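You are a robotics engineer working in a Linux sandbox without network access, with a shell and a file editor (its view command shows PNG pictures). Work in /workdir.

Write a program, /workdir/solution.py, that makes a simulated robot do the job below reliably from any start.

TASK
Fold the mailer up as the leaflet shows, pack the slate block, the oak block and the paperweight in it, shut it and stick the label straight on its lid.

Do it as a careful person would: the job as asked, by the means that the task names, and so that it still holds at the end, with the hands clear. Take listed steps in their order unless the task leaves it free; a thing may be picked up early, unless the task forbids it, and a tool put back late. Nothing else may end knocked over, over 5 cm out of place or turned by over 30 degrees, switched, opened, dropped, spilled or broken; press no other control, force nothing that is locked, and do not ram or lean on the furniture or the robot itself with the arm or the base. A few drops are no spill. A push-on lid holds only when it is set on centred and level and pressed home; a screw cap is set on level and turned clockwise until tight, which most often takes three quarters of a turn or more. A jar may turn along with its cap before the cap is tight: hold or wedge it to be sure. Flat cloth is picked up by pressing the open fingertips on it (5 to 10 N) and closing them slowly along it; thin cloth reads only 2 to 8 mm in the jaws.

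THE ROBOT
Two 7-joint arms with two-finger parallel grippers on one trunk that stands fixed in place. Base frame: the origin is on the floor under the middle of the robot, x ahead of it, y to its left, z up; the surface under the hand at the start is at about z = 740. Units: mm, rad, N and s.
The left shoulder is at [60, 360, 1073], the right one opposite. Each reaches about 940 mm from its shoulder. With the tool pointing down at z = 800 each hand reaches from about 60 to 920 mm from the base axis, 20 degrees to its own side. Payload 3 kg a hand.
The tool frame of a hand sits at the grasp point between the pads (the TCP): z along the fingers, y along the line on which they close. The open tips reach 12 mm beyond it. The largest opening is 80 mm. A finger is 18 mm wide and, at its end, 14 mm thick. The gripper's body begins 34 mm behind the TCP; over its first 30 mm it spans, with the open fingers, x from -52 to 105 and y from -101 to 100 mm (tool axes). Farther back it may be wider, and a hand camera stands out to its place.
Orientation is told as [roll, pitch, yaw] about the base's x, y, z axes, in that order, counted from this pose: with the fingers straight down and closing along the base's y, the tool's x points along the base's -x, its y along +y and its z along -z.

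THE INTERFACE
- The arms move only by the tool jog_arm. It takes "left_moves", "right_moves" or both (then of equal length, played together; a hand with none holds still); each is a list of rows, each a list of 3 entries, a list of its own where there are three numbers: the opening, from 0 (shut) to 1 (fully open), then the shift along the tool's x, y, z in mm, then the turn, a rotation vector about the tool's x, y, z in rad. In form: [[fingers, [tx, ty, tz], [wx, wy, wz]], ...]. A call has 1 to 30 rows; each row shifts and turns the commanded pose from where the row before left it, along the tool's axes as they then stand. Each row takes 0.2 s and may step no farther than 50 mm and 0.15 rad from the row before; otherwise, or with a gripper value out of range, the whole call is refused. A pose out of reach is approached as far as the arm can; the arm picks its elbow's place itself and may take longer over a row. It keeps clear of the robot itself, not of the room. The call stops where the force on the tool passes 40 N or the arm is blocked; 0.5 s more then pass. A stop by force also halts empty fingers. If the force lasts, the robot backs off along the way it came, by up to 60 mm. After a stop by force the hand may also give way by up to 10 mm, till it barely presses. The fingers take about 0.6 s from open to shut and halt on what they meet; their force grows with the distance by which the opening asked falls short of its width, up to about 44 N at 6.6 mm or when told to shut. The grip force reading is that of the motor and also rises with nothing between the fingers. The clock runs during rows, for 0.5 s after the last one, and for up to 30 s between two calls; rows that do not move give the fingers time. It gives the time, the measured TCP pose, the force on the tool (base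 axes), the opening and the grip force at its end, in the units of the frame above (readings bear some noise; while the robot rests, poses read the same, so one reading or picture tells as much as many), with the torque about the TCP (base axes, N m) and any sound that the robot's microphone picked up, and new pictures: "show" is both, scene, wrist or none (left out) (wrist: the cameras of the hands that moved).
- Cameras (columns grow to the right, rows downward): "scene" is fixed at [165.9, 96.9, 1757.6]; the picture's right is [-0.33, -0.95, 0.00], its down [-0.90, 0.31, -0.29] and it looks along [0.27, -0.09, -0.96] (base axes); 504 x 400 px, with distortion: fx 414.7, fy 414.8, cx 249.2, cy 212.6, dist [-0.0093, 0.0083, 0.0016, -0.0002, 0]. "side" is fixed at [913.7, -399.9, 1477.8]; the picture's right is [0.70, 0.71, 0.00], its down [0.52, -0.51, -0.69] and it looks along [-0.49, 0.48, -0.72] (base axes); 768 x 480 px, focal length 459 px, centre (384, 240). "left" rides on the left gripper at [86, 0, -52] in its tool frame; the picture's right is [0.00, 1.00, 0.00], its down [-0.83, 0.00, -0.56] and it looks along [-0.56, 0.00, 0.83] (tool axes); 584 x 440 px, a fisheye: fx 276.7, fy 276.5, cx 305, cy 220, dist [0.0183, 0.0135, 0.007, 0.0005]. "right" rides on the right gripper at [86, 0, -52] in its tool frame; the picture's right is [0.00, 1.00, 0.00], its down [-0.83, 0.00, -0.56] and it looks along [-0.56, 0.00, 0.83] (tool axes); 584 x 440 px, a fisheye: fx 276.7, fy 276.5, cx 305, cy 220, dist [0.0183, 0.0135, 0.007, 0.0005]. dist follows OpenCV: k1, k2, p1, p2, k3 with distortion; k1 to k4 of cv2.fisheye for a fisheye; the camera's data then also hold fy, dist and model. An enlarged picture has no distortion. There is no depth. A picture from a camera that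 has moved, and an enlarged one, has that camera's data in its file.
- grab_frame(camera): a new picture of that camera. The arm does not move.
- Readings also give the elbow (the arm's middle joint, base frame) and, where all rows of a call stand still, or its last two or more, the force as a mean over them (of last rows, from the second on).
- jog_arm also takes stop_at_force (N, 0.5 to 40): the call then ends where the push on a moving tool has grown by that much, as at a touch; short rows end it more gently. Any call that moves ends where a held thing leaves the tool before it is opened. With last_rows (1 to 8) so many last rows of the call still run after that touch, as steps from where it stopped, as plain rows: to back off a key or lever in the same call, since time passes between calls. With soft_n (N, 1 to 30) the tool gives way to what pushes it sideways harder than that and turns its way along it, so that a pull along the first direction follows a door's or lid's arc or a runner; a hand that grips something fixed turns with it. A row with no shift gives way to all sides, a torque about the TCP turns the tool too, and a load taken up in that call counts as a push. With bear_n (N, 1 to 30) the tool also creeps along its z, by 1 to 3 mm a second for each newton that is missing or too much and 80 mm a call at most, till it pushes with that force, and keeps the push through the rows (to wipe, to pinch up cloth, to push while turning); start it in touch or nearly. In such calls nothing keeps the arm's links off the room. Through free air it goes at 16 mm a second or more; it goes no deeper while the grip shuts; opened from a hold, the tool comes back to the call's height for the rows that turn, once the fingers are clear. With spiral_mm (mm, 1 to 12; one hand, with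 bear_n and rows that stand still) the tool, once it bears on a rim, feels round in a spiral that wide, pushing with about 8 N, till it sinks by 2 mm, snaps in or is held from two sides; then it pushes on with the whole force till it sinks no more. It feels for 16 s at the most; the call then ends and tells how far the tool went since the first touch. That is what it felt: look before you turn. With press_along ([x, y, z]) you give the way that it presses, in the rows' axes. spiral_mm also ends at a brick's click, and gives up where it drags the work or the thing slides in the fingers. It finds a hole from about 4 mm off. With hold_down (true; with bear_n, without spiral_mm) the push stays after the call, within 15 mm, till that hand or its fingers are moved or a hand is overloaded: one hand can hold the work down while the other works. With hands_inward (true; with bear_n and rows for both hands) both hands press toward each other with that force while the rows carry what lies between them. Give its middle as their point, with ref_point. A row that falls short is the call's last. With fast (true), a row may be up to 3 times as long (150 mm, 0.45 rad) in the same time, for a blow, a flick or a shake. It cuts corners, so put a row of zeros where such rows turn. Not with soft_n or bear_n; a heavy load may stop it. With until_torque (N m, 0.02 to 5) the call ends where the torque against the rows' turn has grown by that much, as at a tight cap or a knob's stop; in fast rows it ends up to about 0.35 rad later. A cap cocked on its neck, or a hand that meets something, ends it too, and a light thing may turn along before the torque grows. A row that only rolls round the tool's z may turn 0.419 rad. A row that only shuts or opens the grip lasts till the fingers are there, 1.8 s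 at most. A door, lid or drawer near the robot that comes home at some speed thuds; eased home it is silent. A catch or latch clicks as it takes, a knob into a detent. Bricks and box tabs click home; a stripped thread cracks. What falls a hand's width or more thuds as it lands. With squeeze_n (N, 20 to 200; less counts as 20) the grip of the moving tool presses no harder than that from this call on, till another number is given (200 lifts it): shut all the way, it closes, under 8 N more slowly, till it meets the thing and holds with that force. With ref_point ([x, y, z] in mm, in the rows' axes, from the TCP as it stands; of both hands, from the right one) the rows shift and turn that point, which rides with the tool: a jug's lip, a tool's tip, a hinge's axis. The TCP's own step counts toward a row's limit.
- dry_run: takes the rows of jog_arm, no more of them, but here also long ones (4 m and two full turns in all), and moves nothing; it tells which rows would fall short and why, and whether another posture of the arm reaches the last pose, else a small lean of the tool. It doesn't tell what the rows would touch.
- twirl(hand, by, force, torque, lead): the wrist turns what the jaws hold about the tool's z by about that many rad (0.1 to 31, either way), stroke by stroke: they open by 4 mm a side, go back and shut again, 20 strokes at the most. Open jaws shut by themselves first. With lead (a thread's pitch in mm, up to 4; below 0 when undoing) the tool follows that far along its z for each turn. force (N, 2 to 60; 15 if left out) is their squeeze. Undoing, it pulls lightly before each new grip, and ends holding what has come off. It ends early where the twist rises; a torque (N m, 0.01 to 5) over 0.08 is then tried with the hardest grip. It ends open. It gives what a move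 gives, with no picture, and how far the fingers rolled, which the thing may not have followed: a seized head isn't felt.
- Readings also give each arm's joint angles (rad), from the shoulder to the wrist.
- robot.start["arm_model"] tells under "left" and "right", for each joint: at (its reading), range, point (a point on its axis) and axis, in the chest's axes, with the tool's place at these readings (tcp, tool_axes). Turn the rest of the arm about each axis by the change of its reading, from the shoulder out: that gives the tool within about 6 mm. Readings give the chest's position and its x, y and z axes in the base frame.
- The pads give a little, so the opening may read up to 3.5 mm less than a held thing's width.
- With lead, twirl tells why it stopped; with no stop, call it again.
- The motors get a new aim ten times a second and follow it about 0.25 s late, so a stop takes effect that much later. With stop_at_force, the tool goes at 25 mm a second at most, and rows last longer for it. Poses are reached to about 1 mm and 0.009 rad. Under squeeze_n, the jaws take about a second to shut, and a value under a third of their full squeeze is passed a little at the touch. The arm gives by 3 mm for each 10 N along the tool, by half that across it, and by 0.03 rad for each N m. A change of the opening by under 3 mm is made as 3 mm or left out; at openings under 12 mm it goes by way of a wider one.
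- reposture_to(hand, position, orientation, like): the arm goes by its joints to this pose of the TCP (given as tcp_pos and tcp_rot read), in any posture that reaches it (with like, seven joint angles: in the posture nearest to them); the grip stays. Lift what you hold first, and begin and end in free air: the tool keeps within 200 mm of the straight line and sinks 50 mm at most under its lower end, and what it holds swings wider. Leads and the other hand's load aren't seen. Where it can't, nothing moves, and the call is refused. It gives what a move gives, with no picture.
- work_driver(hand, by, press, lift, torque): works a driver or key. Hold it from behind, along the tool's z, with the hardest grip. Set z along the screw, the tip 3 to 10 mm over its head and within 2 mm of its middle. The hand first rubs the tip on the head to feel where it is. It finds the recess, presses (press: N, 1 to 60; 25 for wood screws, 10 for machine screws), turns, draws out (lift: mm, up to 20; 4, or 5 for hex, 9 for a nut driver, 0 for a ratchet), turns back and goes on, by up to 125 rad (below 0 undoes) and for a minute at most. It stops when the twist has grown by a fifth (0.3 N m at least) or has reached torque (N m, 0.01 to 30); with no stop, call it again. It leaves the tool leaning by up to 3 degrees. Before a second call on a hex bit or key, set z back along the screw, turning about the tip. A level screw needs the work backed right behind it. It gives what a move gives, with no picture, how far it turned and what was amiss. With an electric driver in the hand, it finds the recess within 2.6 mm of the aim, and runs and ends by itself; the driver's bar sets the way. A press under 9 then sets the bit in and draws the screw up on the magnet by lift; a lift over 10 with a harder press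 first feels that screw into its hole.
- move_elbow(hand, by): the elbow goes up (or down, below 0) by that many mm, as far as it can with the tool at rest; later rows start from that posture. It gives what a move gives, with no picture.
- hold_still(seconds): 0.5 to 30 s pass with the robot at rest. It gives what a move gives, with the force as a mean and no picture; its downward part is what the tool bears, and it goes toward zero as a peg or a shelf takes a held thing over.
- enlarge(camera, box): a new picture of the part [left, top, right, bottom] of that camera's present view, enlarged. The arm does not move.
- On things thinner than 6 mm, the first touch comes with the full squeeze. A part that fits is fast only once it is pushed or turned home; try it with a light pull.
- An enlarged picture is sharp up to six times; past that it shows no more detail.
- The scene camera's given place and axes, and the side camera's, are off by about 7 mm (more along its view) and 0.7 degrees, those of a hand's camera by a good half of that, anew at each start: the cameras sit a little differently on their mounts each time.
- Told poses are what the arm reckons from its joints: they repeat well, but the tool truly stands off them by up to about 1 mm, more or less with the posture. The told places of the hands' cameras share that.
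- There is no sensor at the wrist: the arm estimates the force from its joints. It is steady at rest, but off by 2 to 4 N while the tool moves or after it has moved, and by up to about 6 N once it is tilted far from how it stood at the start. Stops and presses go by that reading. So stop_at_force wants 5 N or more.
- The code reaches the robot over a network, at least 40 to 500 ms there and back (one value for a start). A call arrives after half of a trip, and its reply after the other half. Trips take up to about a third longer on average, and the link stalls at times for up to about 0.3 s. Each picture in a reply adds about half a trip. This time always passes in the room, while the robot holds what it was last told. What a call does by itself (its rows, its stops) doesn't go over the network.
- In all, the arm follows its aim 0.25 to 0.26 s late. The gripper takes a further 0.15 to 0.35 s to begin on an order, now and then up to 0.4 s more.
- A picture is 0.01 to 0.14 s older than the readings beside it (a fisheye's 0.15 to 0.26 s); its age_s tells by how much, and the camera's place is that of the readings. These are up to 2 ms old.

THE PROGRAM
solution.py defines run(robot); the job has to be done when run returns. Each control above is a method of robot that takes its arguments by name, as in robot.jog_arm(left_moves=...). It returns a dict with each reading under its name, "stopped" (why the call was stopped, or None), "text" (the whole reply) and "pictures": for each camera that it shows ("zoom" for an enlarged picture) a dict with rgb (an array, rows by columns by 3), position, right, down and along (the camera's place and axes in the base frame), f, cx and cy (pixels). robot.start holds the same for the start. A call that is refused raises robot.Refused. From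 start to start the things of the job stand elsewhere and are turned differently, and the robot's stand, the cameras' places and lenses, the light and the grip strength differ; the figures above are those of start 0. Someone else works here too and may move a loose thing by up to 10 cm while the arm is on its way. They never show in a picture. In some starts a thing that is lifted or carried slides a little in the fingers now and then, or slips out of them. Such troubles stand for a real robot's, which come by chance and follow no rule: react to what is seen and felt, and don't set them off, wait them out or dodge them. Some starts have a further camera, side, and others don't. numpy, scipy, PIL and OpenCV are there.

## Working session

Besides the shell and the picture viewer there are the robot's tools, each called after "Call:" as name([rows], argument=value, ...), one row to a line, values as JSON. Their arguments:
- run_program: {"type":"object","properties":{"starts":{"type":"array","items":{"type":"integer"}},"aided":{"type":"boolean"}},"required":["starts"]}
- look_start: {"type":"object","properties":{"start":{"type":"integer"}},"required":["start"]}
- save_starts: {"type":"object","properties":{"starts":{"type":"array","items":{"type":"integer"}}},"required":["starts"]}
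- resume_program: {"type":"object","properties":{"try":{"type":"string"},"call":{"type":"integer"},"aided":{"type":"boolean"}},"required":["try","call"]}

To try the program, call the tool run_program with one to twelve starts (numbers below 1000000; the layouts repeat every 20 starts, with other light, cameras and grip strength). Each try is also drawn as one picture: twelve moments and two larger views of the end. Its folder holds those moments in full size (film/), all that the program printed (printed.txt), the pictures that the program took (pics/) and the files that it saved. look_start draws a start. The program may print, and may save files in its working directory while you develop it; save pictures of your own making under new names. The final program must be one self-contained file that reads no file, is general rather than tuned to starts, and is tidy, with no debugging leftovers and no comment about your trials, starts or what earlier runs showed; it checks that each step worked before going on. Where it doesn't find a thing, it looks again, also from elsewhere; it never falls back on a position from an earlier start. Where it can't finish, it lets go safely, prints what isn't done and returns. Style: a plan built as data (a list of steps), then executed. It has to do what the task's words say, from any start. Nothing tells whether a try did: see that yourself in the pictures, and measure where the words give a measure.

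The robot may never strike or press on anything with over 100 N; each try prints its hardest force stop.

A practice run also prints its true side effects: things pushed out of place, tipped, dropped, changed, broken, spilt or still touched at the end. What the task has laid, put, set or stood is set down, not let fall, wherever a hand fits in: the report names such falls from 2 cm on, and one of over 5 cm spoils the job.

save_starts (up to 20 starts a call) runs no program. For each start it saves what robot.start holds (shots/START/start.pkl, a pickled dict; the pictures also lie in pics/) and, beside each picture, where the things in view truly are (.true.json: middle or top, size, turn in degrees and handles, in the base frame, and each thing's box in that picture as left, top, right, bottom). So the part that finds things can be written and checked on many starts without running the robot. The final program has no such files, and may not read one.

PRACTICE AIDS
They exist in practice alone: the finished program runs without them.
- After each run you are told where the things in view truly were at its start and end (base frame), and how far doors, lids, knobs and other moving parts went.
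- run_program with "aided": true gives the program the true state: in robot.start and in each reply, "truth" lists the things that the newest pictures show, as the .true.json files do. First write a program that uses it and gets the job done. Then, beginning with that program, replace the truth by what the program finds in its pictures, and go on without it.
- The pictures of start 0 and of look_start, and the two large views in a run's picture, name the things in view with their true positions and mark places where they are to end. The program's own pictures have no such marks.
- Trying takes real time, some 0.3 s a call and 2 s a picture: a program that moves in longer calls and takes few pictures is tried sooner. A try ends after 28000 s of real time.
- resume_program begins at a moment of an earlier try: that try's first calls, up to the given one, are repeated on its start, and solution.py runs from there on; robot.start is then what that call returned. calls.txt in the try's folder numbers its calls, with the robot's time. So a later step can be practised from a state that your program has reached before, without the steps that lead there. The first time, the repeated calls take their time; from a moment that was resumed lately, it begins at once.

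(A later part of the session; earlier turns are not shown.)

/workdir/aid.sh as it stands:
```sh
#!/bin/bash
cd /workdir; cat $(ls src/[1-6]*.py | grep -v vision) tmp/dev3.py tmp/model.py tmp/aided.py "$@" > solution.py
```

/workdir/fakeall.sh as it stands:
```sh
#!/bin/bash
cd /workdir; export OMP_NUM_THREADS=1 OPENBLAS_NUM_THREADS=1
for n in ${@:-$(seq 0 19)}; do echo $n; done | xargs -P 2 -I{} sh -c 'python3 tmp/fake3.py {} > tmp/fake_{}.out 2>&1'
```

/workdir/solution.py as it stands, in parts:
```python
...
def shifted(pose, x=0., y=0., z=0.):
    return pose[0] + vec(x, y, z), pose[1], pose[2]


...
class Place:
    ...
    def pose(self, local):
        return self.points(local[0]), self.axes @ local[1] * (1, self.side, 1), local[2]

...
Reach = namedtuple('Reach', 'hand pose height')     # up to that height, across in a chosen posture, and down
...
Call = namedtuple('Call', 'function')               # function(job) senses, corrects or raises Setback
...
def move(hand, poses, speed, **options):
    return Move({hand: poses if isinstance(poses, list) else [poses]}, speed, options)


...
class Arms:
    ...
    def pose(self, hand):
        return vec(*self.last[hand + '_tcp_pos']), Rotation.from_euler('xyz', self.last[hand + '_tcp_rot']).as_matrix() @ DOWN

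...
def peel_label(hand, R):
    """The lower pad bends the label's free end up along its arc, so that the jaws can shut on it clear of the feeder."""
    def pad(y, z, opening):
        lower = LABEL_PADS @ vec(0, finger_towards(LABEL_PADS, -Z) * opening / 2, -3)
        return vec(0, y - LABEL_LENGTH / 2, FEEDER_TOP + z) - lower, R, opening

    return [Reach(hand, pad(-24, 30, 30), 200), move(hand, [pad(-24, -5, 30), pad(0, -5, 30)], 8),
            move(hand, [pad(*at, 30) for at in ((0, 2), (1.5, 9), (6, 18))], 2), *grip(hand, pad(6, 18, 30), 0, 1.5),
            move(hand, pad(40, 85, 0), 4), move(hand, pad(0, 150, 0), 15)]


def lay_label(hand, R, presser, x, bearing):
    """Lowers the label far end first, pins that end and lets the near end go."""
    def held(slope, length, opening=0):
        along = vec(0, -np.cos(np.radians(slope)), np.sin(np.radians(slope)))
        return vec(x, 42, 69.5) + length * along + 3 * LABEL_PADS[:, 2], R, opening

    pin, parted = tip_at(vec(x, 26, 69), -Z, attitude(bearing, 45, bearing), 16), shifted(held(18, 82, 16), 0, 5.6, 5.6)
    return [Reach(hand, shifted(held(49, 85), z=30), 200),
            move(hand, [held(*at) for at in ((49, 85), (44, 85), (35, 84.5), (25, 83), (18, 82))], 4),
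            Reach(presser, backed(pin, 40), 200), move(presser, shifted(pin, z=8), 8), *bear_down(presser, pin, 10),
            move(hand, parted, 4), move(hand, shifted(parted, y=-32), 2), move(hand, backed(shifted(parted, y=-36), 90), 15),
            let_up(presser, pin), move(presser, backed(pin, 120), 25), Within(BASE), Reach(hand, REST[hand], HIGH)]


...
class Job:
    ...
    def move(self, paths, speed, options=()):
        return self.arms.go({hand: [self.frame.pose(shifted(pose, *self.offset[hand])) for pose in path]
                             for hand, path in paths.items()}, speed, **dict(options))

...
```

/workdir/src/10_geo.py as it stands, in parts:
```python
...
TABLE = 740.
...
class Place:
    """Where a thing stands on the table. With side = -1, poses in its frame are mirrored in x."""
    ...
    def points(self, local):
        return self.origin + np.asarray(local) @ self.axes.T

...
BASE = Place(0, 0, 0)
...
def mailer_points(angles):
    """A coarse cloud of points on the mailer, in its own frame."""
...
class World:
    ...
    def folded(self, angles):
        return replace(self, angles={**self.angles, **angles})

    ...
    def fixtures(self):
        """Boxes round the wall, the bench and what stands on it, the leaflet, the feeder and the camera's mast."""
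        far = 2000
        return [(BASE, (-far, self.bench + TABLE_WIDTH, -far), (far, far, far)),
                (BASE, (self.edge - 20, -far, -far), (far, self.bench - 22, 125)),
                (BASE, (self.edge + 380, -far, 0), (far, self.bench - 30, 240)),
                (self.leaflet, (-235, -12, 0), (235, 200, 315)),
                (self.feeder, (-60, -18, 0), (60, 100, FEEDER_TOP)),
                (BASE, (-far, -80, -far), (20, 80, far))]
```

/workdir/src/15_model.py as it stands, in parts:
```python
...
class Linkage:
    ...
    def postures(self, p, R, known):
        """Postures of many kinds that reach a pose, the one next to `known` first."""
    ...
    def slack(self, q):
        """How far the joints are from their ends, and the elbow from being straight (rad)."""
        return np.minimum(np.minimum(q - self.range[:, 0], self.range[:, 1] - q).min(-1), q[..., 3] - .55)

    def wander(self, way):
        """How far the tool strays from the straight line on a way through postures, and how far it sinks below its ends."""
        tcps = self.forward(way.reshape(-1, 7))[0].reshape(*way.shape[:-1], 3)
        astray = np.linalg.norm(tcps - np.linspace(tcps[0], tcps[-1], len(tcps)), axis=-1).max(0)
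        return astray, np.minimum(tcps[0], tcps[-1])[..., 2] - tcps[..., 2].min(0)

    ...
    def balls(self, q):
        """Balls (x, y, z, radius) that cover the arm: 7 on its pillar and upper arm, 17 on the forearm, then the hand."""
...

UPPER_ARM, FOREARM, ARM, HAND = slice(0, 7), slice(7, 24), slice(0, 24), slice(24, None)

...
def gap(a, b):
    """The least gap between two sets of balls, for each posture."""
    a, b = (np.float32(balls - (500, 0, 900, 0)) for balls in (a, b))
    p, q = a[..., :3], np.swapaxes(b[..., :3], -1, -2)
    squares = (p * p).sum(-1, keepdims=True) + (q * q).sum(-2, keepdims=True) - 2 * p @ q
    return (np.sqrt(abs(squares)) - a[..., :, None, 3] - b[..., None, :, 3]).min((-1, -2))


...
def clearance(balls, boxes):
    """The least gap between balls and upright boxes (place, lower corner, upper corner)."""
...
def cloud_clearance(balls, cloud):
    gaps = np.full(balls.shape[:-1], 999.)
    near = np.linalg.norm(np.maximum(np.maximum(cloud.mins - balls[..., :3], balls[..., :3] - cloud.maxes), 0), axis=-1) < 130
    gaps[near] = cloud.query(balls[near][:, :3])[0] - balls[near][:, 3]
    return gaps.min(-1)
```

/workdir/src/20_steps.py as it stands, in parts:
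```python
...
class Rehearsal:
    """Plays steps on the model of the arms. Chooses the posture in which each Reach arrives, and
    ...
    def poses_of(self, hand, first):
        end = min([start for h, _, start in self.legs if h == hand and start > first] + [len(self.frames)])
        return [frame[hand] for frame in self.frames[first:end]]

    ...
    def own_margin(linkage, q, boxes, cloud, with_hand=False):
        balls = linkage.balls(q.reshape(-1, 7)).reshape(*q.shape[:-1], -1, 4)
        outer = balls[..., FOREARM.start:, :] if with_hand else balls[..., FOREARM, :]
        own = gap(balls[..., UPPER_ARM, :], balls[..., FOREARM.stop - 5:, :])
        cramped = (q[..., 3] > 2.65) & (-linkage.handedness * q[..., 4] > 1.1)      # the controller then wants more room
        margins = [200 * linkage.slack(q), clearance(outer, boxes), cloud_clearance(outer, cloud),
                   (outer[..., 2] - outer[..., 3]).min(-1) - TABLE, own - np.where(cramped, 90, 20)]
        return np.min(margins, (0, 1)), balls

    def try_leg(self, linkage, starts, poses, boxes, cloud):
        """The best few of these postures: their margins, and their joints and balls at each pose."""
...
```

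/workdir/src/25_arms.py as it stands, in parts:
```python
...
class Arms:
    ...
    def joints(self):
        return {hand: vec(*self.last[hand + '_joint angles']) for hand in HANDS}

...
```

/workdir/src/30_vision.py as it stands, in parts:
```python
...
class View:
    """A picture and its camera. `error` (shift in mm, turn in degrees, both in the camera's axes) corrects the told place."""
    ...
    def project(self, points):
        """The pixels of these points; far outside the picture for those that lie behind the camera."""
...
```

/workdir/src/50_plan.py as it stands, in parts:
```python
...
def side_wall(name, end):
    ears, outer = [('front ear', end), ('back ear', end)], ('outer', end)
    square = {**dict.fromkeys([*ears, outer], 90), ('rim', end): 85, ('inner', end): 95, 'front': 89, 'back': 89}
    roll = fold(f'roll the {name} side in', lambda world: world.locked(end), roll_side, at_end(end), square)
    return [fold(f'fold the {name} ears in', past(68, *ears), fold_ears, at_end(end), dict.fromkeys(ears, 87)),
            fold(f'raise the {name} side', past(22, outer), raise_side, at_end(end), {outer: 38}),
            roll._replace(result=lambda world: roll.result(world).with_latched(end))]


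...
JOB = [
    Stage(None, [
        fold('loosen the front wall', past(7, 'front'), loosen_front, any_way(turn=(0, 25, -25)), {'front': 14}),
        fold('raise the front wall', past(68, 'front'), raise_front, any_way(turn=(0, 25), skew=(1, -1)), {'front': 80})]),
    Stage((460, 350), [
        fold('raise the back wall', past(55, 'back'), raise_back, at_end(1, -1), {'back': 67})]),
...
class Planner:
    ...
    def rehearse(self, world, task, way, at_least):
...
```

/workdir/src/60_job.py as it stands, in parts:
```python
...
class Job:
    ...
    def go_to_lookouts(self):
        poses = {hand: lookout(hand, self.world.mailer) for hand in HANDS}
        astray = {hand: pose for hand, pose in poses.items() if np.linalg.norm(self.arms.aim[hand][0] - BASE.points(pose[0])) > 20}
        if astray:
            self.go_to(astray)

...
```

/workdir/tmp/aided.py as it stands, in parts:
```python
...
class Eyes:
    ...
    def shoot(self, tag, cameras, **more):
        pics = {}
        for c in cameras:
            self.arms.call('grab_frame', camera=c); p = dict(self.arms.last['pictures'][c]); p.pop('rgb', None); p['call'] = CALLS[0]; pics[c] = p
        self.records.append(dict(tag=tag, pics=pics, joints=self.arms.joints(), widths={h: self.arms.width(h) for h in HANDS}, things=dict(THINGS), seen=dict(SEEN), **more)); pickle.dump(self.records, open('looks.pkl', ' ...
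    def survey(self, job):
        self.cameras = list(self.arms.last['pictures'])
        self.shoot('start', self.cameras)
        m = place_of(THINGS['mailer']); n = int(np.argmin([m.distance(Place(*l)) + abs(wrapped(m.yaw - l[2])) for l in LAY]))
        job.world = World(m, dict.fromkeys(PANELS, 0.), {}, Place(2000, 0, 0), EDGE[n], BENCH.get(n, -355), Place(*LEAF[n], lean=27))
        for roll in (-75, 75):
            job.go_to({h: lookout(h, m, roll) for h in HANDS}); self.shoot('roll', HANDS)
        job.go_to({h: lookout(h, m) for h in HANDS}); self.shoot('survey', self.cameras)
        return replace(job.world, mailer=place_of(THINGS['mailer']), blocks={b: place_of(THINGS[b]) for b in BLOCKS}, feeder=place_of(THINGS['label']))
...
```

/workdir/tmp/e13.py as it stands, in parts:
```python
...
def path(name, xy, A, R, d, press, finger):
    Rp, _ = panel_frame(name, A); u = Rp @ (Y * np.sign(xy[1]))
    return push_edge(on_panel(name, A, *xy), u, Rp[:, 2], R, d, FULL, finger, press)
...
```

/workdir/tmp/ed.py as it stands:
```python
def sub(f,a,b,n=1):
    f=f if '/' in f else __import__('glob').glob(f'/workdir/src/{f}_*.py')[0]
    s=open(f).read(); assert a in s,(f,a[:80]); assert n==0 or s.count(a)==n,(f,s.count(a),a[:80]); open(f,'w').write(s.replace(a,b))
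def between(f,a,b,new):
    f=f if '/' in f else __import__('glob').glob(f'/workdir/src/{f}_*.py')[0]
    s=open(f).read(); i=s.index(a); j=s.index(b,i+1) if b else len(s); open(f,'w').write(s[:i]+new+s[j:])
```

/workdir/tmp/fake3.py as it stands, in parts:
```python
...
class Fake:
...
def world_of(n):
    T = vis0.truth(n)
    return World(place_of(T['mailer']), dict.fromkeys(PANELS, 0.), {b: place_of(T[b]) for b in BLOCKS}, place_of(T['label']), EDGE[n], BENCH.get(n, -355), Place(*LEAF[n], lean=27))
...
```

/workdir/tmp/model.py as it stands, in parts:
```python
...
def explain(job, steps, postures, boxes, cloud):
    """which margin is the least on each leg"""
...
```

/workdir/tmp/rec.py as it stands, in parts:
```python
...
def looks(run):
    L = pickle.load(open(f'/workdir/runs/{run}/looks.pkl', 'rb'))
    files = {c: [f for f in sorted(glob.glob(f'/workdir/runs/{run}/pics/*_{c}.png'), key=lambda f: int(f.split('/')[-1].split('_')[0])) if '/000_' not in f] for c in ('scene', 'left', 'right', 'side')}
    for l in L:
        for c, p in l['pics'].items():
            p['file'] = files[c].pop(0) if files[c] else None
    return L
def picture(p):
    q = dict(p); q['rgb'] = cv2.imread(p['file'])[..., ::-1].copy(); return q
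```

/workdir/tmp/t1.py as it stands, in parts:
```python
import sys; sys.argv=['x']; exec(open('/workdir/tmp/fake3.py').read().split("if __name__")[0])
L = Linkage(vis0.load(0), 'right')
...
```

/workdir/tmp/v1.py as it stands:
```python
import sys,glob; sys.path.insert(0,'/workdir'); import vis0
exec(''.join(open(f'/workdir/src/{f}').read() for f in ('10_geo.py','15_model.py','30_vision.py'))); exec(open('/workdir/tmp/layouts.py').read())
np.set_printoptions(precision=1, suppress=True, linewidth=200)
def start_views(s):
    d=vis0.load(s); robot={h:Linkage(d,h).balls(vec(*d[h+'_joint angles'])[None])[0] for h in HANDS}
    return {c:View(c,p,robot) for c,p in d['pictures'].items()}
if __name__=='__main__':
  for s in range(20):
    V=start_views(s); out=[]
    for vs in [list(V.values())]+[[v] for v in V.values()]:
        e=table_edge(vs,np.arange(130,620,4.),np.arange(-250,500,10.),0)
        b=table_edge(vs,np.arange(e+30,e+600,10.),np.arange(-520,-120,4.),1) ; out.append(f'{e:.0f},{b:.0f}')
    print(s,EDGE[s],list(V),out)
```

```bash
cd /workdir; pkill -f fakeall; pkill xargs; pkill -f fake3; cat > tmp/x1.py <<'E'
exec(open('tmp/ed.py').read())
between('20','        own = gap(','        return np.min(margins, (0, 1)), balls','''        cramped = (q[..., 3] > 2.65) & (-linkage.handedness * q[..., 4] > 1.1)      # the controller then wants more room
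        wrist = balls[..., FOREARM.stop - 5:, :]
        margins = [200 * linkage.slack(q), clearance(outer, boxes), cloud_clearance(outer, cloud),
                   (outer[..., 2] - outer[..., 3]).min(-1) - TABLE, gap(balls[..., UPPER_ARM, :], wrist) - 20,
                   np.where(cramped, gap(balls[..., PILLAR, :], wrist) - 90, np.inf)]
''')
sub('15','UPPER_ARM, FOREARM, ARM, HAND = slice(0, 7), ','PILLAR, UPPER_ARM, FOREARM, ARM, HAND = slice(0, 4), slice(0, 7), ')
E
python3 tmp/x1.py; cat > tmp/x2.py <<'E'
import sys; sys.argv=sys.argv[:1]
exec(open('/workdir/tmp/fake3.py').read())
N=0; job=Job(Fake(N)); w=world_of(N)
w=replace(w,mailer=Place(445,70,-90)).folded({'front':80,'back':67,('front ear',1):87,('back ear',1):87}); job.world=w; job.go_to_lookouts()
for t in JOB[2].tasks: print(job.planner.rehearse(w,t,t.ways[0],-60).margin)
E
python3 tmp/x2.py
```

```text
18.613860915713488
-47.961803601351335
21.83905029296875
```

```bash
cd /workdir; cat > tmp/x2.py <<'E'
import sys; sys.argv=sys.argv[:1]
exec(open('/workdir/tmp/fake3.py').read())
N=0; job=Job(Fake(N)); w=world_of(N)
w=replace(w,mailer=Place(445,70,-90)).folded({'front':80,'back':67,('front ear',1):87,('back ear',1):87}); job.world=w; job.go_to_lookouts()
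t=JOB[2].tasks[1]; p=job.planner.rehearse(w,t,t.ways[0],-60); post=dict(p.postures); L=job.linkages['left']
r=Rehearsal(p.steps,job.arms.aim); h,i,f=r.legs[2]; P=L.postures(*r.poses_of(h,f)[0][:2],job.arms.joints()[h])
q=P[np.argmin(abs(P-[-0.7, -1.5, 1.0, 2.8, 1.5, 1.7, -2.0]).sum(1))]; post[i]=q; print(q)
cloud=cKDTree(w.mailer.points(mailer_points(w.angles)))
print(explain(job,p.steps,post,w.fixtures(),cloud))
way=np.linspace(job.arms.joints()[h],q,10); print(L.wander(way), r.try_leg(L,q[None],r.poses_of(h,f),w.fixtures(),cloud)[0], Rehearsal.own_margin(L,way[1:-1,None],w.fixtures(),cloud,True)[0])
E
python3 tmp/x2.py
```

```text
[-0.7 -1.5  1.   2.8  1.5  1.7 -2. ]
["left1 {'other': 24, 'box5': -74, 'way box5': -40} q=[-0.7, -1.5, 1.0, 2.8, 1.5, 1.7, -2.0]", "right7 {'other': 24} q=[0.2, -0.4, 0.1, 2.7, 0.9, 0.9, -0.3]", "left15 {'way box5': -41} q=[-0.2, -0.6, 0.2, 2.6, 0.5, 1.1, -1.8]"]
(np.float64(64.08834293674246), np.float64(0.0)) [-73.5] [-48.7]
```

```bash
cd /workdir; cat > tmp/x2.py <<'E'
import sys; sys.path.insert(0,'/workdir/tmp'); import rec
exec(open('/workdir/tmp/v1.py').read().split("if __name__")[0])
l=rec.looks('080_start36')[17]; V={c:View(c,rec.picture(p),{}) for c,p in l['pics'].items()}
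obs={'left':(48.5,181),'right':(559,176),'side':((1646-1566)/.68,(690-652)/.68)}
r=least_squares(lambda p:np.concatenate([V[c].project(p)-obs[c] for c in obs]),[0,0,800]); print(r.x,r.fun)
t=[]
for c in ('left','right','side'):
    im=np.uint8(V[c].rgb).copy()
    cv2.polylines(im,[np.int32(V[c].project(r.x+np.arange(0,600,20)[:,None]*Z))],False,(255,0,0),1); t.append(im[:440,:584])
cv2.imwrite('tmp/a.png',np.hstack(t)[...,::-1])
E
python3 tmp/x2.py
```

```text
[-168.7   -4.   722.7] [1.9 0.1 8.5 1.9 5.7 3.1]
```

View /workdir/tmp/a.png

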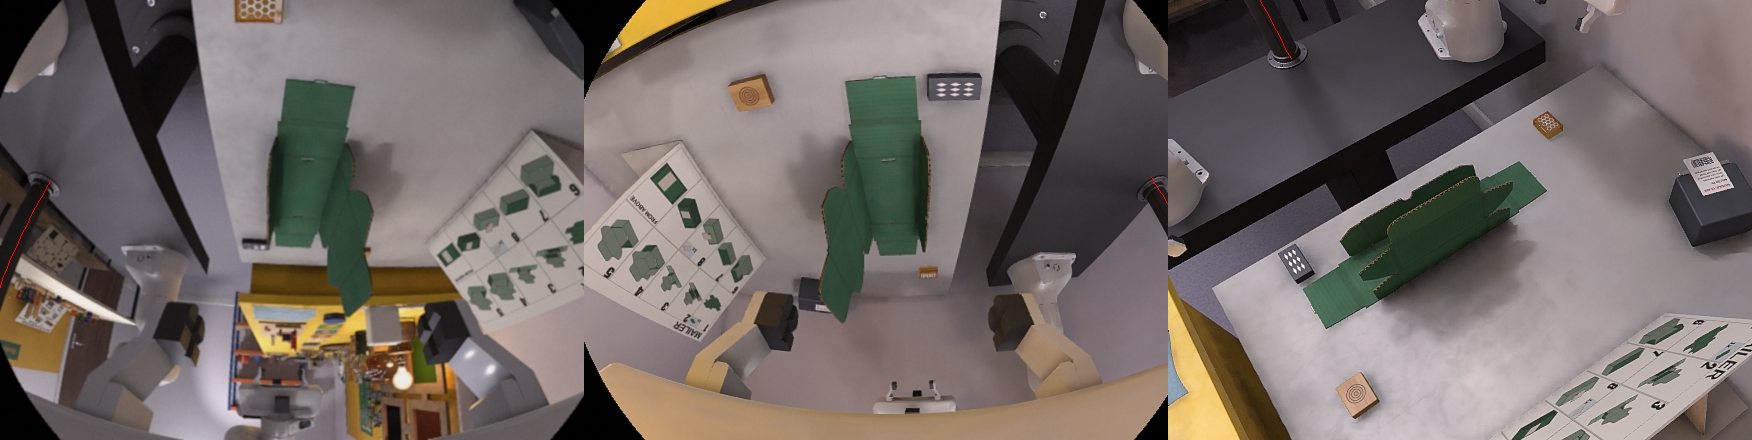

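```bash
cd /workdir; cat > tmp/x1.py <<'E'
exec(open('tmp/ed.py').read())
sub('10',"(BASE, (-far, -80, -far), (20, 80, far))","(BASE, (-190, -20, -far), (-150, 20, far))")
E
python3 tmp/x1.py; cat > tmp/x2.py <<'E'
import sys; sys.argv=sys.argv[:1]
exec(open('/workdir/tmp/fake3.py').read())
N=0; job=Job(Fake(N)); w=world_of(N)
w=replace(w,mailer=Place(445,70,-90)).folded({'front':80,'back':67,('front ear',1):87,('back ear',1):87}); job.world=w; job.go_to_lookouts()
for t in JOB[2].tasks:
    p=job.planner.rehearse(w,t,t.ways[0],-60); print(p.margin, explain(job,p.steps,p.postures,w.fixtures(),cKDTree(w.mailer.points(mailer_points(w.angles)))))
E
python3 tmp/x2.py
```

```text
25.0 []
11.0652576086284 ["left1 {'other': 24, 'box5': 11, 'way box5': 25} q=[-0.7, -1.5, 1.0, 2.8, 1.5, 1.7, -2.0]", "right7 {'other': 24} q=[0.2, -0.4, 0.1, 2.7, 0.9, 0.9, -0.3]", "left15 {'way box5': 24} q=[-0.2, -0.6, 0.2, 2.6, 0.5, 1.1, -1.8]"]
21.83905029296875 ["left1 {'other': 22} q=[-0.2, 0.2, 0.7, 1.9, -0.1, 1.2, -1.1]", "right6 {'other': 22} q=[0.5, -0.5, -0.1, 2.7, 0.4, 0.9, 0.1]"]
```

```bash
cd /workdir; cat > tmp/x1.py <<'E'
exec(open('tmp/ed.py').read())
sub('45','''    return [Reach(hand, pad(-24, 30, 30), 200), move(hand, [pad(-24, -5, 30), pad(0, -5, 30)], 8),
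''','''    return [Reach(hand, pad(-40, 70, 30), 200), Call(lambda job: job.glance_at_label(hand)), move(hand, pad(-24, 30, 30), 20),
            move(hand, [pad(-24, -5, 30), pad(0, -5, 30)], 8),
''')
sub('45','''move(hand, pad(0, 150, 0), 15)]''','''move(hand, pad(0, 150, 0), 15), Call(lambda job: job.check_label(hand))]''')
sub('45','''    return [Reach(hand, shifted(held(49, 85), z=30), 200),
''','''    return [Reach(hand, shifted(held(49, 85), z=30), 200), Call(lambda job: job.check_label(hand)),
''')
open('tmp/aided.py','a').write('''def glance_at_label(job, hand): job.eyes.shoot('label', [hand])
def check_label(job, hand): job.eyes.shoot('held', ['scene', 'left', 'right'], hand=hand, pose=job.arms.pose(hand))
Job.glance_at_label, Job.check_label = glance_at_label, check_label
''')
sub('./tmp/aided.py',"self.cameras = list(self.arms.last['pictures'])","self.cameras = ['scene', 'left', 'right']")
E
python3 tmp/x1.py; ./aid.sh; python3 -m py_compile solution.py; (./fakeall.sh > /dev/null 2>&1 &)
```

```text
(no output)
```

Call:
run_program(starts=[41,38,27,33,22,44], aided=true)

```text
start 41: the program ran to its end; ended at 1196 s after 641 calls; force stops 0; side effects: none; picture: runs/084_start41/film.png
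truly, at the start (base frame, mm): mailer middle [612.0, 166.0, 741.0], turned 177.0 degrees; slate block middle [634.0, -288.0, 748.0], turned 50.0 degrees; mailer inside top [612.0, 162.0, 743.0], turned 177.0 degrees; oak block middle [725.0, -261.0, 748.0], turned -24.0 degrees; paperweight middle [569.0, -191.0, 749.0], turned 28.0 degrees; label middle [641.0, 435.0, 815.0], turned -90.0 degrees; mailer tuck flap middle [599.0, -82.0, 741.0], turned to -0.0 degrees (shut 90.0, open 0.0); mailer right lid wing middle [497.0, 4.0, 741.0], turned to 0.0 degrees (shut 90.0, open 0.0); mailer lid middle [603.0, -2.0, 741.0], turned to -0.0 degrees (shut 90.0, open 0.0); mailer front wall middle [616.0, 250.0, 741.0], turned to 0.0 degrees (shut 90.0, open 0.0); mailer left front ear middle [729.0, 244.0, 741.0], turned to -0.0 degrees (shut 90.0, open 0.0); label feeder middle [681.0, 435.0, 777.0], turned -90.0 degrees; mailer right front ear middle [504.0, 255.0, 741.0], turned to -0.0 degrees (shut 90.0, open 0.0); mailer left outer wall middle [739.0, 159.0, 741.0], turned to -0.0 degrees (shut 90.0, open 0.0); mailer left lid wing middle [710.0, -7.0, 741.0], turned to 0.0 degrees (shut 90.0, open 0.0); mailer right outer wall middle [485.0, 172.0, 741.0], turned to -0.0 degrees (shut 90.0, open 0.0)
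truly, at the end (base frame, mm): mailer middle [511.0, 66.0, 741.0], turned -85.0 degrees; slate block middle [499.0, 117.0, 751.0], turned 5.0 degrees; mailer inside top [515.0, 67.0, 743.0], turned -85.0 degrees; oak block middle [504.0, 77.0, 751.0], turned 5.0 degrees; paperweight middle [508.0, 29.0, 752.0], turned 5.0 degrees; label middle [568.0, 437.0, 740.0], turned 157.0 degrees; polishing cloth middle [485.0, -504.0, 861.0], its own corners [[386.0, -397.0, 861.0], [375.0, -591.0, 861.0], [572.0, -604.0, 862.0], [583.0, -410.0, 862.0]], 100% lying open; mailer left wall top middle [502.0, 156.0, 808.0], turned to 93.5 degrees (shut 90.0, open 0.0); mailer left front ear middle [473.0, 153.0, 774.0], turned to 89.5 degrees (shut 90.0, open 0.0); mailer left outer wall middle [502.0, 159.0, 775.0], turned to 89.6 degrees (shut 90.0, open 0.0); mailer left lid wing middle [505.0, 149.0, 782.0], turned to 88.1 degrees (shut 90.0, open 0.0); mailer left inner wall middle [503.0, 153.0, 775.0], turned to 86.9 degrees (shut 90.0, open 0.0); mailer left back ear middle [530.0, 159.0, 773.0], turned to 89.5 degrees (shut 90.0, open 0.0); silver polish tin lid middle [655.0, -500.0, 879.0], turned -90.0 degrees; silver polish tin middle [655.0, -500.0, 870.0], turned -90.0 degrees; mailer lid middle [511.0, 66.0, 806.0], turned to 91.5 degrees (shut 90.0, open 0.0)
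truly, parts that move: mailer tuck flap turns from 90 (shut) to 0 (open) degrees: -0 at the start, -0 to 110.4 on the way, 88.1 at the end; mailer right lid wing turns from 90 (shut) to 0 (open) degrees: 0 at the start, -7.7 to 91.7 on the way, 88.1 at the end; mailer lid turns from 90 (shut) to 0 (open) degrees: -0 at the start, -5 to 91.5 on the way, 91.5 at the end; mailer front wall turns from 90 (shut) to 0 (open) degrees: 0 at the start, 0 to 139.5 on the way, 89.3 at the end; mailer left front ear turns from 90 (shut) to 0 (open) degrees: -0 at the start, -9.4 to 160.9 on the way, 89.5 at the end; mailer right front ear turns from 90 (shut) to 0 (open) degrees: -0 at the start, -9.4 to 157.4 on the way, 89.5 at the end; mailer left outer wall turns from 90 (shut) to 0 (open) degrees: -0 at the start, -1 to 90.5 on the way, 89.6 at the end; mailer left lid wing turns from 90 (shut) to 0 (open) degrees: 0 at the start, -1.3 to 91.8 on the way, 88.1 at the end

start 38: the program ran to its end; ended at 1367 s after 632 calls; force stops 0; side effects: none; picture: runs/084_start38/film.png
truly, at the start (base frame, mm): mailer middle [523.0, 149.0, 741.0], turned -88.0 degrees; slate block middle [814.0, -150.0, 748.0], turned -90.0 degrees; mailer inside top [527.0, 149.0, 743.0], turned -88.0 degrees; oak block middle [659.0, -68.0, 748.0], turned -178.0 degrees; paperweight middle [729.0, -253.0, 749.0], turned -1.0 degrees; label middle [647.0, 379.0, 815.0], turned -83.0 degrees; collet nut middle [471.0, -648.0, 877.0], turned -90.0 degrees; nose ring middle [475.0, -705.0, 873.0], turned -90.0 degrees; battery middle [528.0, -611.0, 891.0], turned -90.0 degrees; battery barrel middle [583.0, -666.0, 917.0], turned -90.0 degrees; battery middle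 [583.0, -611.0, 891.0], turned -90.0 degrees; pen parts board middle [535.0, -760.0, 872.0], turned -90.0 degrees; assembly holder middle [555.0, -760.0, 890.0], turned -90.0 degrees; polishing cloth middle [535.0, -455.0, 861.0], its own corners [[436.0, -347.0, 861.0], [425.0, -541.0, 861.0], [622.0, -554.0, 862.0], [633.0, -360.0, 862.0]], 100% lying open; label feeder middle [687.0, 384.0, 777.0], turned -83.0 degrees; mailer left inner wall middle [516.0, 348.0, 741.0], turned to -0.0 degrees (shut 90.0, open 0.0)
truly, at the end (base frame, mm): mailer middle [491.0, 95.0, 741.0], turned -70.0 degrees; slate block middle [470.0, 142.0, 751.0], turned -160.0 degrees; mailer inside top [495.0, 96.0, 743.0], turned -70.0 degrees; oak block middle [483.0, 104.0, 751.0], turned -160.0 degrees; paperweight middle [499.0, 59.0, 752.0], turned -160.0 degrees; label middle [499.0, 81.0, 808.0], turned -70.0 degrees; polishing cloth middle [535.0, -455.0, 861.0], its own corners [[436.0, -347.0, 861.0], [425.0, -541.0, 861.0], [622.0, -554.0, 862.0], [633.0, -360.0, 862.0]], 100% lying open; mailer left wall top middle [460.0, 180.0, 808.0], turned to 92.5 degrees (shut 90.0, open 0.0); mailer left lid wing middle [465.0, 173.0, 782.0], turned to 88.1 degrees (shut 90.0, open 0.0); mailer left outer wall middle [459.0, 183.0, 775.0], turned to 89.6 degrees (shut 90.0, open 0.0); mailer left inner wall middle [462.0, 177.0, 776.0], turned to 87.9 degrees (shut 90.0, open 0.0); mailer left back ear middle [487.0, 189.0, 773.0], turned to 89.5 degrees (shut 90.0, open 0.0); mailer left front ear middle [433.0, 170.0, 774.0], turned to 89.5 degrees (shut 90.0, open 0.0); mailer lid middle [491.0, 95.0, 806.0], turned to 91.5 degrees (shut 90.0, open 0.0); silver polish tin lid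 middle [705.0, -450.0, 879.0], turned -90.0 degrees; mailer back wall middle [539.0, 112.0, 775.0], turned to 90.9 degrees (shut 90.0, open 0.0)
truly, parts that move: mailer left inner wall turns from 90 (shut) to 0 (open) degrees: -0 at the start, -0 to 110.2 on the way, 87.9 at the end; mailer left front ear turns from 90 (shut) to 0 (open) degrees: -0 at the start, -10 to 160.9 on the way, 89.5 at the end; mailer left wall top turns from 90 (shut) to 0 (open) degrees: -0 at the start, -0.6 to 99.1 on the way, 92.5 at the end; mailer left outer wall turns from 90 (shut) to 0 (open) degrees: -0 at the start, -0.6 to 90.5 on the way, 89.6 at the end; mailer front wall turns from 90 (shut) to 0 (open) degrees: 0 at the start, 0 to 139.8 on the way, 89.3 at the end; mailer left back ear turns from 90 (shut) to 0 (open) degrees: 0 at the start, -6.1 to 161 on the way, 89.5 at the end; mailer right outer wall turns from 90 (shut) to 0 (open) degrees: -0 at the start, -0 to 90.4 on the way, 89.6 at the end; mailer right front ear turns from 90 (shut) to 0 (open) degrees: -0 at the start, -10 to 156.5 on the way, 89.5 at the end

start 27: the program ran to its end; ended at 1252 s after 646 calls; force stops 0; side effects: none; picture: runs/084_start27/film.png
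truly, at the start (base frame, mm): mailer middle [611.0, 207.0, 742.0], turned -100.0 degrees; slate block middle [701.0, -182.0, 748.0], turned -124.0 degrees; mailer inside top [615.0, 207.0, 743.0], turned -100.0 degrees; oak block middle [681.0, -299.0, 748.0], turned -125.0 degrees; paperweight middle [767.0, -47.0, 749.0], turned -128.0 degrees; label middle [755.0, 388.0, 815.0], turned -102.0 degrees; mailer left front ear middle [548.0, 333.0, 742.0], turned to -0.0 degrees (shut 90.0, open 0.0); mailer front wall middle [527.0, 222.0, 742.0], turned to 0.0 degrees (shut 90.0, open 0.0); polishing cloth middle [585.0, -505.0, 861.0], its own corners [[486.0, -397.0, 861.0], [475.0, -591.0, 861.0], [672.0, -604.0, 862.0], [683.0, -410.0, 862.0]], 100% lying open; mailer left outer wall middle [633.0, 332.0, 742.0], turned to -0.0 degrees (shut 90.0, open 0.0); mailer right inner wall middle [576.0, 11.0, 742.0], turned to 0.0 degrees (shut 90.0, open 0.0); silver polish tin lid middle [755.0, -500.0, 879.0], turned -90.0 degrees; mailer left wall top middle [639.0, 369.0, 742.0], turned to 0.0 degrees (shut 90.0, open 0.0); silver polish tin middle [755.0, -500.0, 870.0], turned -90.0 degrees; mailer left inner wall middle [645.0, 404.0, 741.0], turned to 0.0 degrees (shut 90.0, open 0.0); mailer right front ear middle [509.0, 111.0, 742.0], turned to -0.0 degrees (shut 90.0, open 0.0)
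truly, at the end (base frame, mm): mailer middle [546.0, 40.0, 741.0], turned -88.0 degrees; slate block middle [540.0, 92.0, 751.0], turned -178.0 degrees; oak block middle [540.0, 52.0, 751.0], turned -178.0 degrees; label middle [549.0, 24.0, 808.0], turned -88.0 degrees; polishing cloth middle [585.0, -505.0, 861.0], its own corners [[486.0, -397.0, 861.0], [475.0, -591.0, 861.0], [672.0, -604.0, 862.0], [683.0, -410.0, 862.0]], 100% lying open; mailer left wall top middle [543.0, 131.0, 808.0], turned to 92.8 degrees (shut 90.0, open 0.0); mailer left front ear middle [513.0, 129.0, 774.0], turned to 89.5 degrees (shut 90.0, open 0.0); mailer left outer wall middle [542.0, 134.0, 775.0], turned to 89.6 degrees (shut 90.0, open 0.0); mailer left lid wing middle [545.0, 123.0, 782.0], turned to 89.0 degrees (shut 90.0, open 0.0); mailer left inner wall middle [543.0, 127.0, 776.0], turned to 86.6 degrees (shut 90.0, open 0.0); mailer right wall top middle [549.0, -50.0, 808.0], turned to 91.0 degrees (shut 90.0, open 0.0); mailer left back ear middle [571.0, 132.0, 773.0], turned to 89.5 degrees (shut 90.0, open 0.0); mailer right front ear middle [520.0, -51.0, 774.0], turned to 89.5 degrees (shut 90.0, open 0.0); mailer right outer wall middle [549.0, -53.0, 775.0], turned to 89.6 degrees (shut 90.0, open 0.0); mailer right inner wall middle [549.0, -46.0, 776.0], turned to 89.4 degrees (shut 90.0, open 0.0); mailer lid middle [546.0, 40.0, 806.0], turned to 91.5 degrees (shut 90.0, open 0.0)
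truly, parts that move: mailer left front ear turns from 90 (shut) to 0 (open) degrees: -0 at the start, -12.4 to 160.5 on the way, 89.5 at the end; mailer front wall turns from 90 (shut) to 0 (open) degrees: 0 at the start, 0 to 141 on the way, 89.3 at the end; mailer left outer wall turns from 90 (shut) to 0 (open) degrees: -0 at the start, -0.3 to 90.5 on the way, 89.6 at the end; mailer right inner wall turns from 90 (shut) to 0 (open) degrees: 0 at the start, 0 to 111.4 on the way, 89.4 at the end; mailer left wall top turns from 90 (shut) to 0 (open) degrees: 0 at the start, -0.7 to 99 on the way, 92.8 at the end; mailer left inner wall turns from 90 (shut) to 0 (open) degrees: 0 at the start, 0 to 106.7 on the way, 86.6 at the end; mailer right front ear turns from 90 (shut) to 0 (open) degrees: -0 at the start, -12.4 to 158.9 on the way, 89.5 at the end; mailer right wall top turns from 90 (shut) to 0 (open) degrees: 0 at the start, 0 to 95.1 on the way, 91 at the end

start 33: the program ran to its end; ended at 1538 s after 716 calls; force stops 0; side effects: none; picture: runs/084_start33/film.png
truly, at the start (base frame, mm): mailer middle [459.0, 174.0, 741.0], turned 150.0 degrees; slate block middle [719.0, -74.0, 748.0], turned 42.0 degrees; mailer inside top [457.0, 171.0, 743.0], turned 150.0 degrees; oak block middle [639.0, -233.0, 748.0], turned 38.0 degrees; paperweight middle [542.0, -131.0, 749.0], turned -57.0 degrees; label middle [643.0, 427.0, 815.0], turned -67.0 degrees; mailer right front ear middle [404.0, 303.0, 741.0], turned to -0.0 degrees (shut 90.0, open 0.0); mailer front wall middle [502.0, 247.0, 741.0], turned to 0.0 degrees (shut 90.0, open 0.0); mailer right outer wall middle [349.0, 238.0, 741.0], turned to -0.0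 degrees (shut 90.0, open 0.0); mailer right wall top middle [318.0, 257.0, 741.0], turned to -0.0 degrees (shut 90.0, open 0.0); lamp plug middle [740.0, -410.0, 932.0], turned 0.0 degrees; mailer right inner wall middle [287.0, 275.0, 741.0], turned to -0.0 degrees (shut 90.0, open 0.0); mailer left front ear middle [598.0, 189.0, 741.0], turned to -0.0 degrees (shut 90.0, open 0.0); mailer right back ear middle [319.0, 159.0, 741.0], turned to 0.0 degrees (shut 90.0, open 0.0); silver polish tin lid middle [605.0, -450.0, 879.0], turned -90.0 degrees; mailer back wall middle [416.0, 101.0, 741.0], turned to -0.0 degrees (shut 90.0, open 0.0)
truly, at the end (base frame, mm): mailer middle [487.0, 127.0, 741.0], turned -85.0 degrees; slate block middle [478.0, 178.0, 751.0], turned 5.0 degrees; mailer inside top [491.0, 128.0, 743.0], turned -85.0 degrees; oak block middle [481.0, 138.0, 751.0], turned 5.0 degrees; paperweight middle [485.0, 89.0, 752.0], turned 6.0 degrees; label middle [491.0, 112.0, 808.0], turned -85.0 degrees; polishing cloth middle [435.0, -454.0, 861.0], its own corners [[336.0, -347.0, 861.0], [325.0, -541.0, 861.0], [522.0, -554.0, 862.0], [533.0, -360.0, 862.0]], 100% lying open; mailer left wall top middle [479.0, 217.0, 808.0], turned to 92.9 degrees (shut 90.0, open 0.0); silver polish tin lid middle [605.0, -450.0, 879.0], turned -90.0 degrees; silver polish tin middle [605.0, -450.0, 870.0], turned -90.0 degrees; mailer left lid wing middle [482.0, 210.0, 782.0], turned to 88.1 degrees (shut 90.0, open 0.0); mailer left outer wall middle [479.0, 220.0, 775.0], turned to 89.6 degrees (shut 90.0, open 0.0); mailer left front ear middle [450.0, 214.0, 774.0], turned to 89.5 degrees (shut 90.0, open 0.0); mailer left inner wall middle [479.0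, 214.0, 776.0], turned to 87.5 degrees (shut 90.0, open 0.0); mailer left back ear middle [507.0, 219.0, 773.0], turned to 89.5 degrees (shut 90.0, open 0.0); mailer lid middle [488.0, 127.0, 806.0], turned to 91.5 degrees (shut 90.0, open 0.0)
truly, parts that move: mailer right front ear turns from 90 (shut) to 0 (open) degrees: -0 at the start, -10.2 to 158.2 on the way, 89.5 at the end; mailer front wall turns from 90 (shut) to 0 (open) degrees: 0 at the start, 0 to 140 on the way, 89.3 at the end; mailer right outer wall turns from 90 (shut) to 0 (open) degrees: -0 at the start, -0 to 90.4 on the way, 89.6 at the end; mailer right wall top turns from 90 (shut) to 0 (open) degrees: -0 at the start, -0.6 to 95 on the way, 92.7 at the end; mailer right inner wall turns from 90 (shut) to 0 (open) degrees: -0 at the start, -0 to 111 on the way, 87.7 at the end; mailer left front ear turns from 90 (shut) to 0 (open) degrees: -0 at the start, -10.2 to 161 on the way, 89.5 at the end; mailer right back ear turns from 90 (shut) to 0 (open) degrees: 0 at the start, -5.9 to 144 on the way, 89.5 at the end; mailer back wall turns from 90 (shut) to 0 (open) degrees: -0 at the start, -0.2 to 91.1 on the way, 90.9 at the end

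start 22: the program ran to its end; ended at 1168 s after 599 calls; force stops 0; side effects: none; picture: runs/084_start22/film.png
truly, at the start (base frame, mm): mailer middle [471.0, 0.0, 741.0], turned -68.0 degrees; slate block middle [669.0, -121.0, 748.0], turned -83.0 degrees; mailer inside top [475.0, 2.0, 743.0], turned -68.0 degrees; oak block middle [579.0, -265.0, 748.0], turned 3.0 degrees; paperweight middle [421.0, -274.0, 749.0], turned -80.0 degrees; label middle [689.0, 335.0, 815.0], turned -80.0 degrees; polishing cloth middle [485.0, -504.0, 861.0], its own corners [[386.0, -397.0, 861.0], [375.0, -591.0, 861.0], [572.0, -604.0, 862.0], [583.0, -410.0, 862.0]], 100% lying open; mailer right inner wall middle [547.0, -185.0, 741.0], turned to -0.0 degrees (shut 90.0, open 0.0); mailer right wall top middle [533.0, -152.0, 741.0], turned to -0.0 degrees (shut 90.0, open 0.0); mailer left lid wing middle [586.0, 162.0, 741.0], turned to 0.0 degrees (shut 90.0, open 0.0); silver polish tin lid middle [655.0, -500.0, 879.0], turned -90.0 degrees; mailer right outer wall middle [519.0, -117.0, 741.0], turned to -0.0 degrees (shut 90.0, open 0.0); mailer right front ear middle [436.0, -136.0, 741.0], turned to -0.0 degrees (shut 90.0, open 0.0); silver polish tin middle [655.0, -500.0, 870.0], turned -90.0 degrees; mailer left back ear middle [506.0, 136.0, 741.0], turned to 0.0 degrees (shut 90.0, open 0.0); label feeder middle [729.0, 342.0, 777.0], turned -80.0 degrees
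truly, at the end (base frame, mm): mailer middle [503.0, 57.0, 741.0], turned -76.0 degrees; slate block middle [483.0, 108.0, 751.0], turned -167.0 degrees; mailer inside top [507.0, 58.0, 743.0], turned -76.0 degrees; oak block middle [494.0, 69.0, 751.0], turned 14.0 degrees; paperweight middle [506.0, 21.0, 752.0], turned 15.0 degrees; label middle [508.0, 42.0, 808.0], turned -76.0 degrees; polishing cloth middle [485.0, -504.0, 861.0], its own corners [[386.0, -397.0, 861.0], [375.0, -591.0, 861.0], [572.0, -604.0, 862.0], [583.0, -410.0, 862.0]], 100% lying open; mailer left wall top middle [481.0, 144.0, 808.0], turned to 93.6 degrees (shut 90.0, open 0.0); mailer left outer wall middle [480.0, 147.0, 775.0], turned to 89.6 degrees (shut 90.0, open 0.0); mailer left lid wing middle [485.0, 137.0, 782.0], turned to 89.0 degrees (shut 90.0, open 0.0); mailer left front ear middle [453.0, 137.0, 774.0], turned to 89.5 degrees (shut 90.0, open 0.0); mailer left inner wall middle [482.0, 141.0, 775.0], turned to 85.9 degrees (shut 90.0, open 0.0); mailer left back ear middle [508.0, 151.0, 773.0], turned to 89.5 degrees (shut 90.0, open 0.0); silver polish tin lid middle [655.0, -500.0, 879.0], turned -90.0 degrees; silver polish tin middle [655.0, -500.0, 870.0], turned -90.0 degrees; mailer lid middle [503.0, 57.0, 806.0], turned to 91.5 degrees (shut 90.0, open 0.0)
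truly, parts that move: mailer right inner wall turns from 90 (shut) to 0 (open) degrees: -0 at the start, -0 to 111.3 on the way, 87.6 at the end; mailer right wall top turns from 90 (shut) to 0 (open) degrees: -0 at the start, -0.6 to 95 on the way, 92.8 at the end; mailer left lid wing turns from 90 (shut) to 0 (open) degrees: 0 at the start, -1.4 to 89.9 on the way, 89 at the end; mailer right outer wall turns from 90 (shut) to 0 (open) degrees: -0 at the start, -0.2 to 90.5 on the way, 89.6 at the end; mailer right front ear turns from 90 (shut) to 0 (open) degrees: -0 at the start, -10.1 to 156.7 on the way, 89.5 at the end; mailer left back ear turns from 90 (shut) to 0 (open) degrees: 0 at the start, -1 to 161.4 on the way, 89.5 at the end; mailer left inner wall turns from 90 (shut) to 0 (open) degrees: -0 at the start, -0.1 to 105.9 on the way, 85.9 at the end; mailer left wall top turns from 90 (shut) to 0 (open) degrees: -0 at the start, -0.2 to 99.1 on the way, 93.6 at the end

start 44: the program ran to its end; ended at 1313 s after 654 calls; force stops 1, the hardest at 40 N; side effects: none; picture: runs/084_start44/film.png
truly, at the start (base frame, mm): mailer middle [358.0, 77.0, 741.0], turned -74.0 degrees; slate block middle [545.0, -210.0, 748.0], turned -137.0 degrees; mailer inside top [361.0, 78.0, 743.0], turned -74.0 degrees; oak block middle [641.0, -278.0, 748.0], turned 62.0 degrees; paperweight middle [608.0, -115.0, 749.0], turned -73.0 degrees; label middle [566.0, 387.0, 815.0], turned -122.0 degrees; lamp plug middle [690.0, -460.0, 932.0], turned 0.0 degrees; silver polish tin lid middle [555.0, -500.0, 879.0], turned -90.0 degrees; silver polish tin middle [555.0, -500.0, 870.0], turned -90.0 degrees; label feeder middle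 [600.0, 366.0, 777.0], turned -122.0 degrees; mailer tuck flap middle [596.0, 146.0, 741.0], turned to -0.0 degrees (shut 90.0, open 0.0); polishing cloth middle [385.0, -504.0, 861.0], its own corners [[286.0, -397.0, 861.0], [275.0, -591.0, 861.0], [472.0, -604.0, 862.0], [483.0, -410.0, 862.0]], 100% lying open; mailer lid middle [519.0, 124.0, 741.0], turned to -0.0 degrees (shut 90.0, open 0.0); mailer left lid wing middle [489.0, 226.0, 741.0], turned to 0.0 degrees (shut 90.0, open 0.0); mailer right lid wing middle [549.0, 22.0, 741.0], turned to 0.0 degrees (shut 90.0, open 0.0); mailer back wall middle [439.0, 101.0, 741.0], turned to -0.0 degrees (shut 90.0, open 0.0)
truly, at the end (base frame, mm): mailer middle [481.0, 3.0, 741.0], turned -87.0 degrees; slate block middle [474.0, 56.0, 751.0], turned -177.0 degrees; mailer inside top [485.0, 3.0, 743.0], turned -87.0 degrees; oak block middle [476.0, 16.0, 751.0], turned -177.0 degrees; paperweight middle [478.0, -35.0, 752.0], turned 3.0 degrees; label middle [480.0, -11.0, 808.0], turned -85.0 degrees; polishing cloth middle [385.0, -504.0, 861.0], its own corners [[286.0, -397.0, 861.0], [275.0, -591.0, 861.0], [472.0, -604.0, 862.0], [483.0, -410.0, 862.0]], 100% lying open; silver polish tin lid middle [555.0, -500.0, 879.0], turned -90.0 degrees; silver polish tin middle [555.0, -500.0, 870.0], turned -90.0 degrees; mailer right wall top middle [486.0, -87.0, 808.0], turned to 92.8 degrees (shut 90.0, open 0.0); label feeder middle [600.0, 366.0, 777.0], turned -122.0 degrees; lamp plug middle [690.0, -460.0, 932.0], turned 0.0 degrees; mailer left wall top middle [476.0, 93.0, 808.0], turned to 93.3 degrees (shut 90.0, open 0.0); mailer right front ear middle [457.0, -89.0, 774.0], turned to 89.5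 degrees (shut 90.0, open 0.0); mailer right outer wall middle [486.0, -90.0, 775.0], turned to 89.6 degrees (shut 90.0, open 0.0); mailer right lid wing middle [488.0, -80.0, 782.0], turned to 88.1 degrees (shut 90.0, open 0.0)
truly, parts that move: mailer tuck flap turns from 90 (shut) to 0 (open) degrees: -0 at the start, -0.4 to 115.5 on the way, 88.1 at the end; mailer lid turns from 90 (shut) to 0 (open) degrees: -0 at the start, -5.3 to 91.5 on the way, 91.5 at the end; mailer left lid wing turns from 90 (shut) to 0 (open) degrees: 0 at the start, -8.3 to 90.2 on the way, 88.8 at the end; mailer right lid wing turns from 90 (shut) to 0 (open) degrees: 0 at the start, -1.3 to 92.4 on the way, 88.1 at the end; mailer back wall turns from 90 (shut) to 0 (open) degrees: -0 at the start, -0.4 to 91.1 on the way, 90.9 at the end; mailer left back ear turns from 90 (shut) to 0 (open) degrees: 0 at the start, -5.5 to 161.1 on the way, 89.5 at the end; mailer left inner wall turns from 90 (shut) to 0 (open) degrees: -0 at the start, -0 to 107.2 on the way, 86.3 at the end; mailer left wall top turns from 90 (shut) to 0 (open) degrees: -0 at the start, -0.7 to 99.1 on the way, 93.3 at the end
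```

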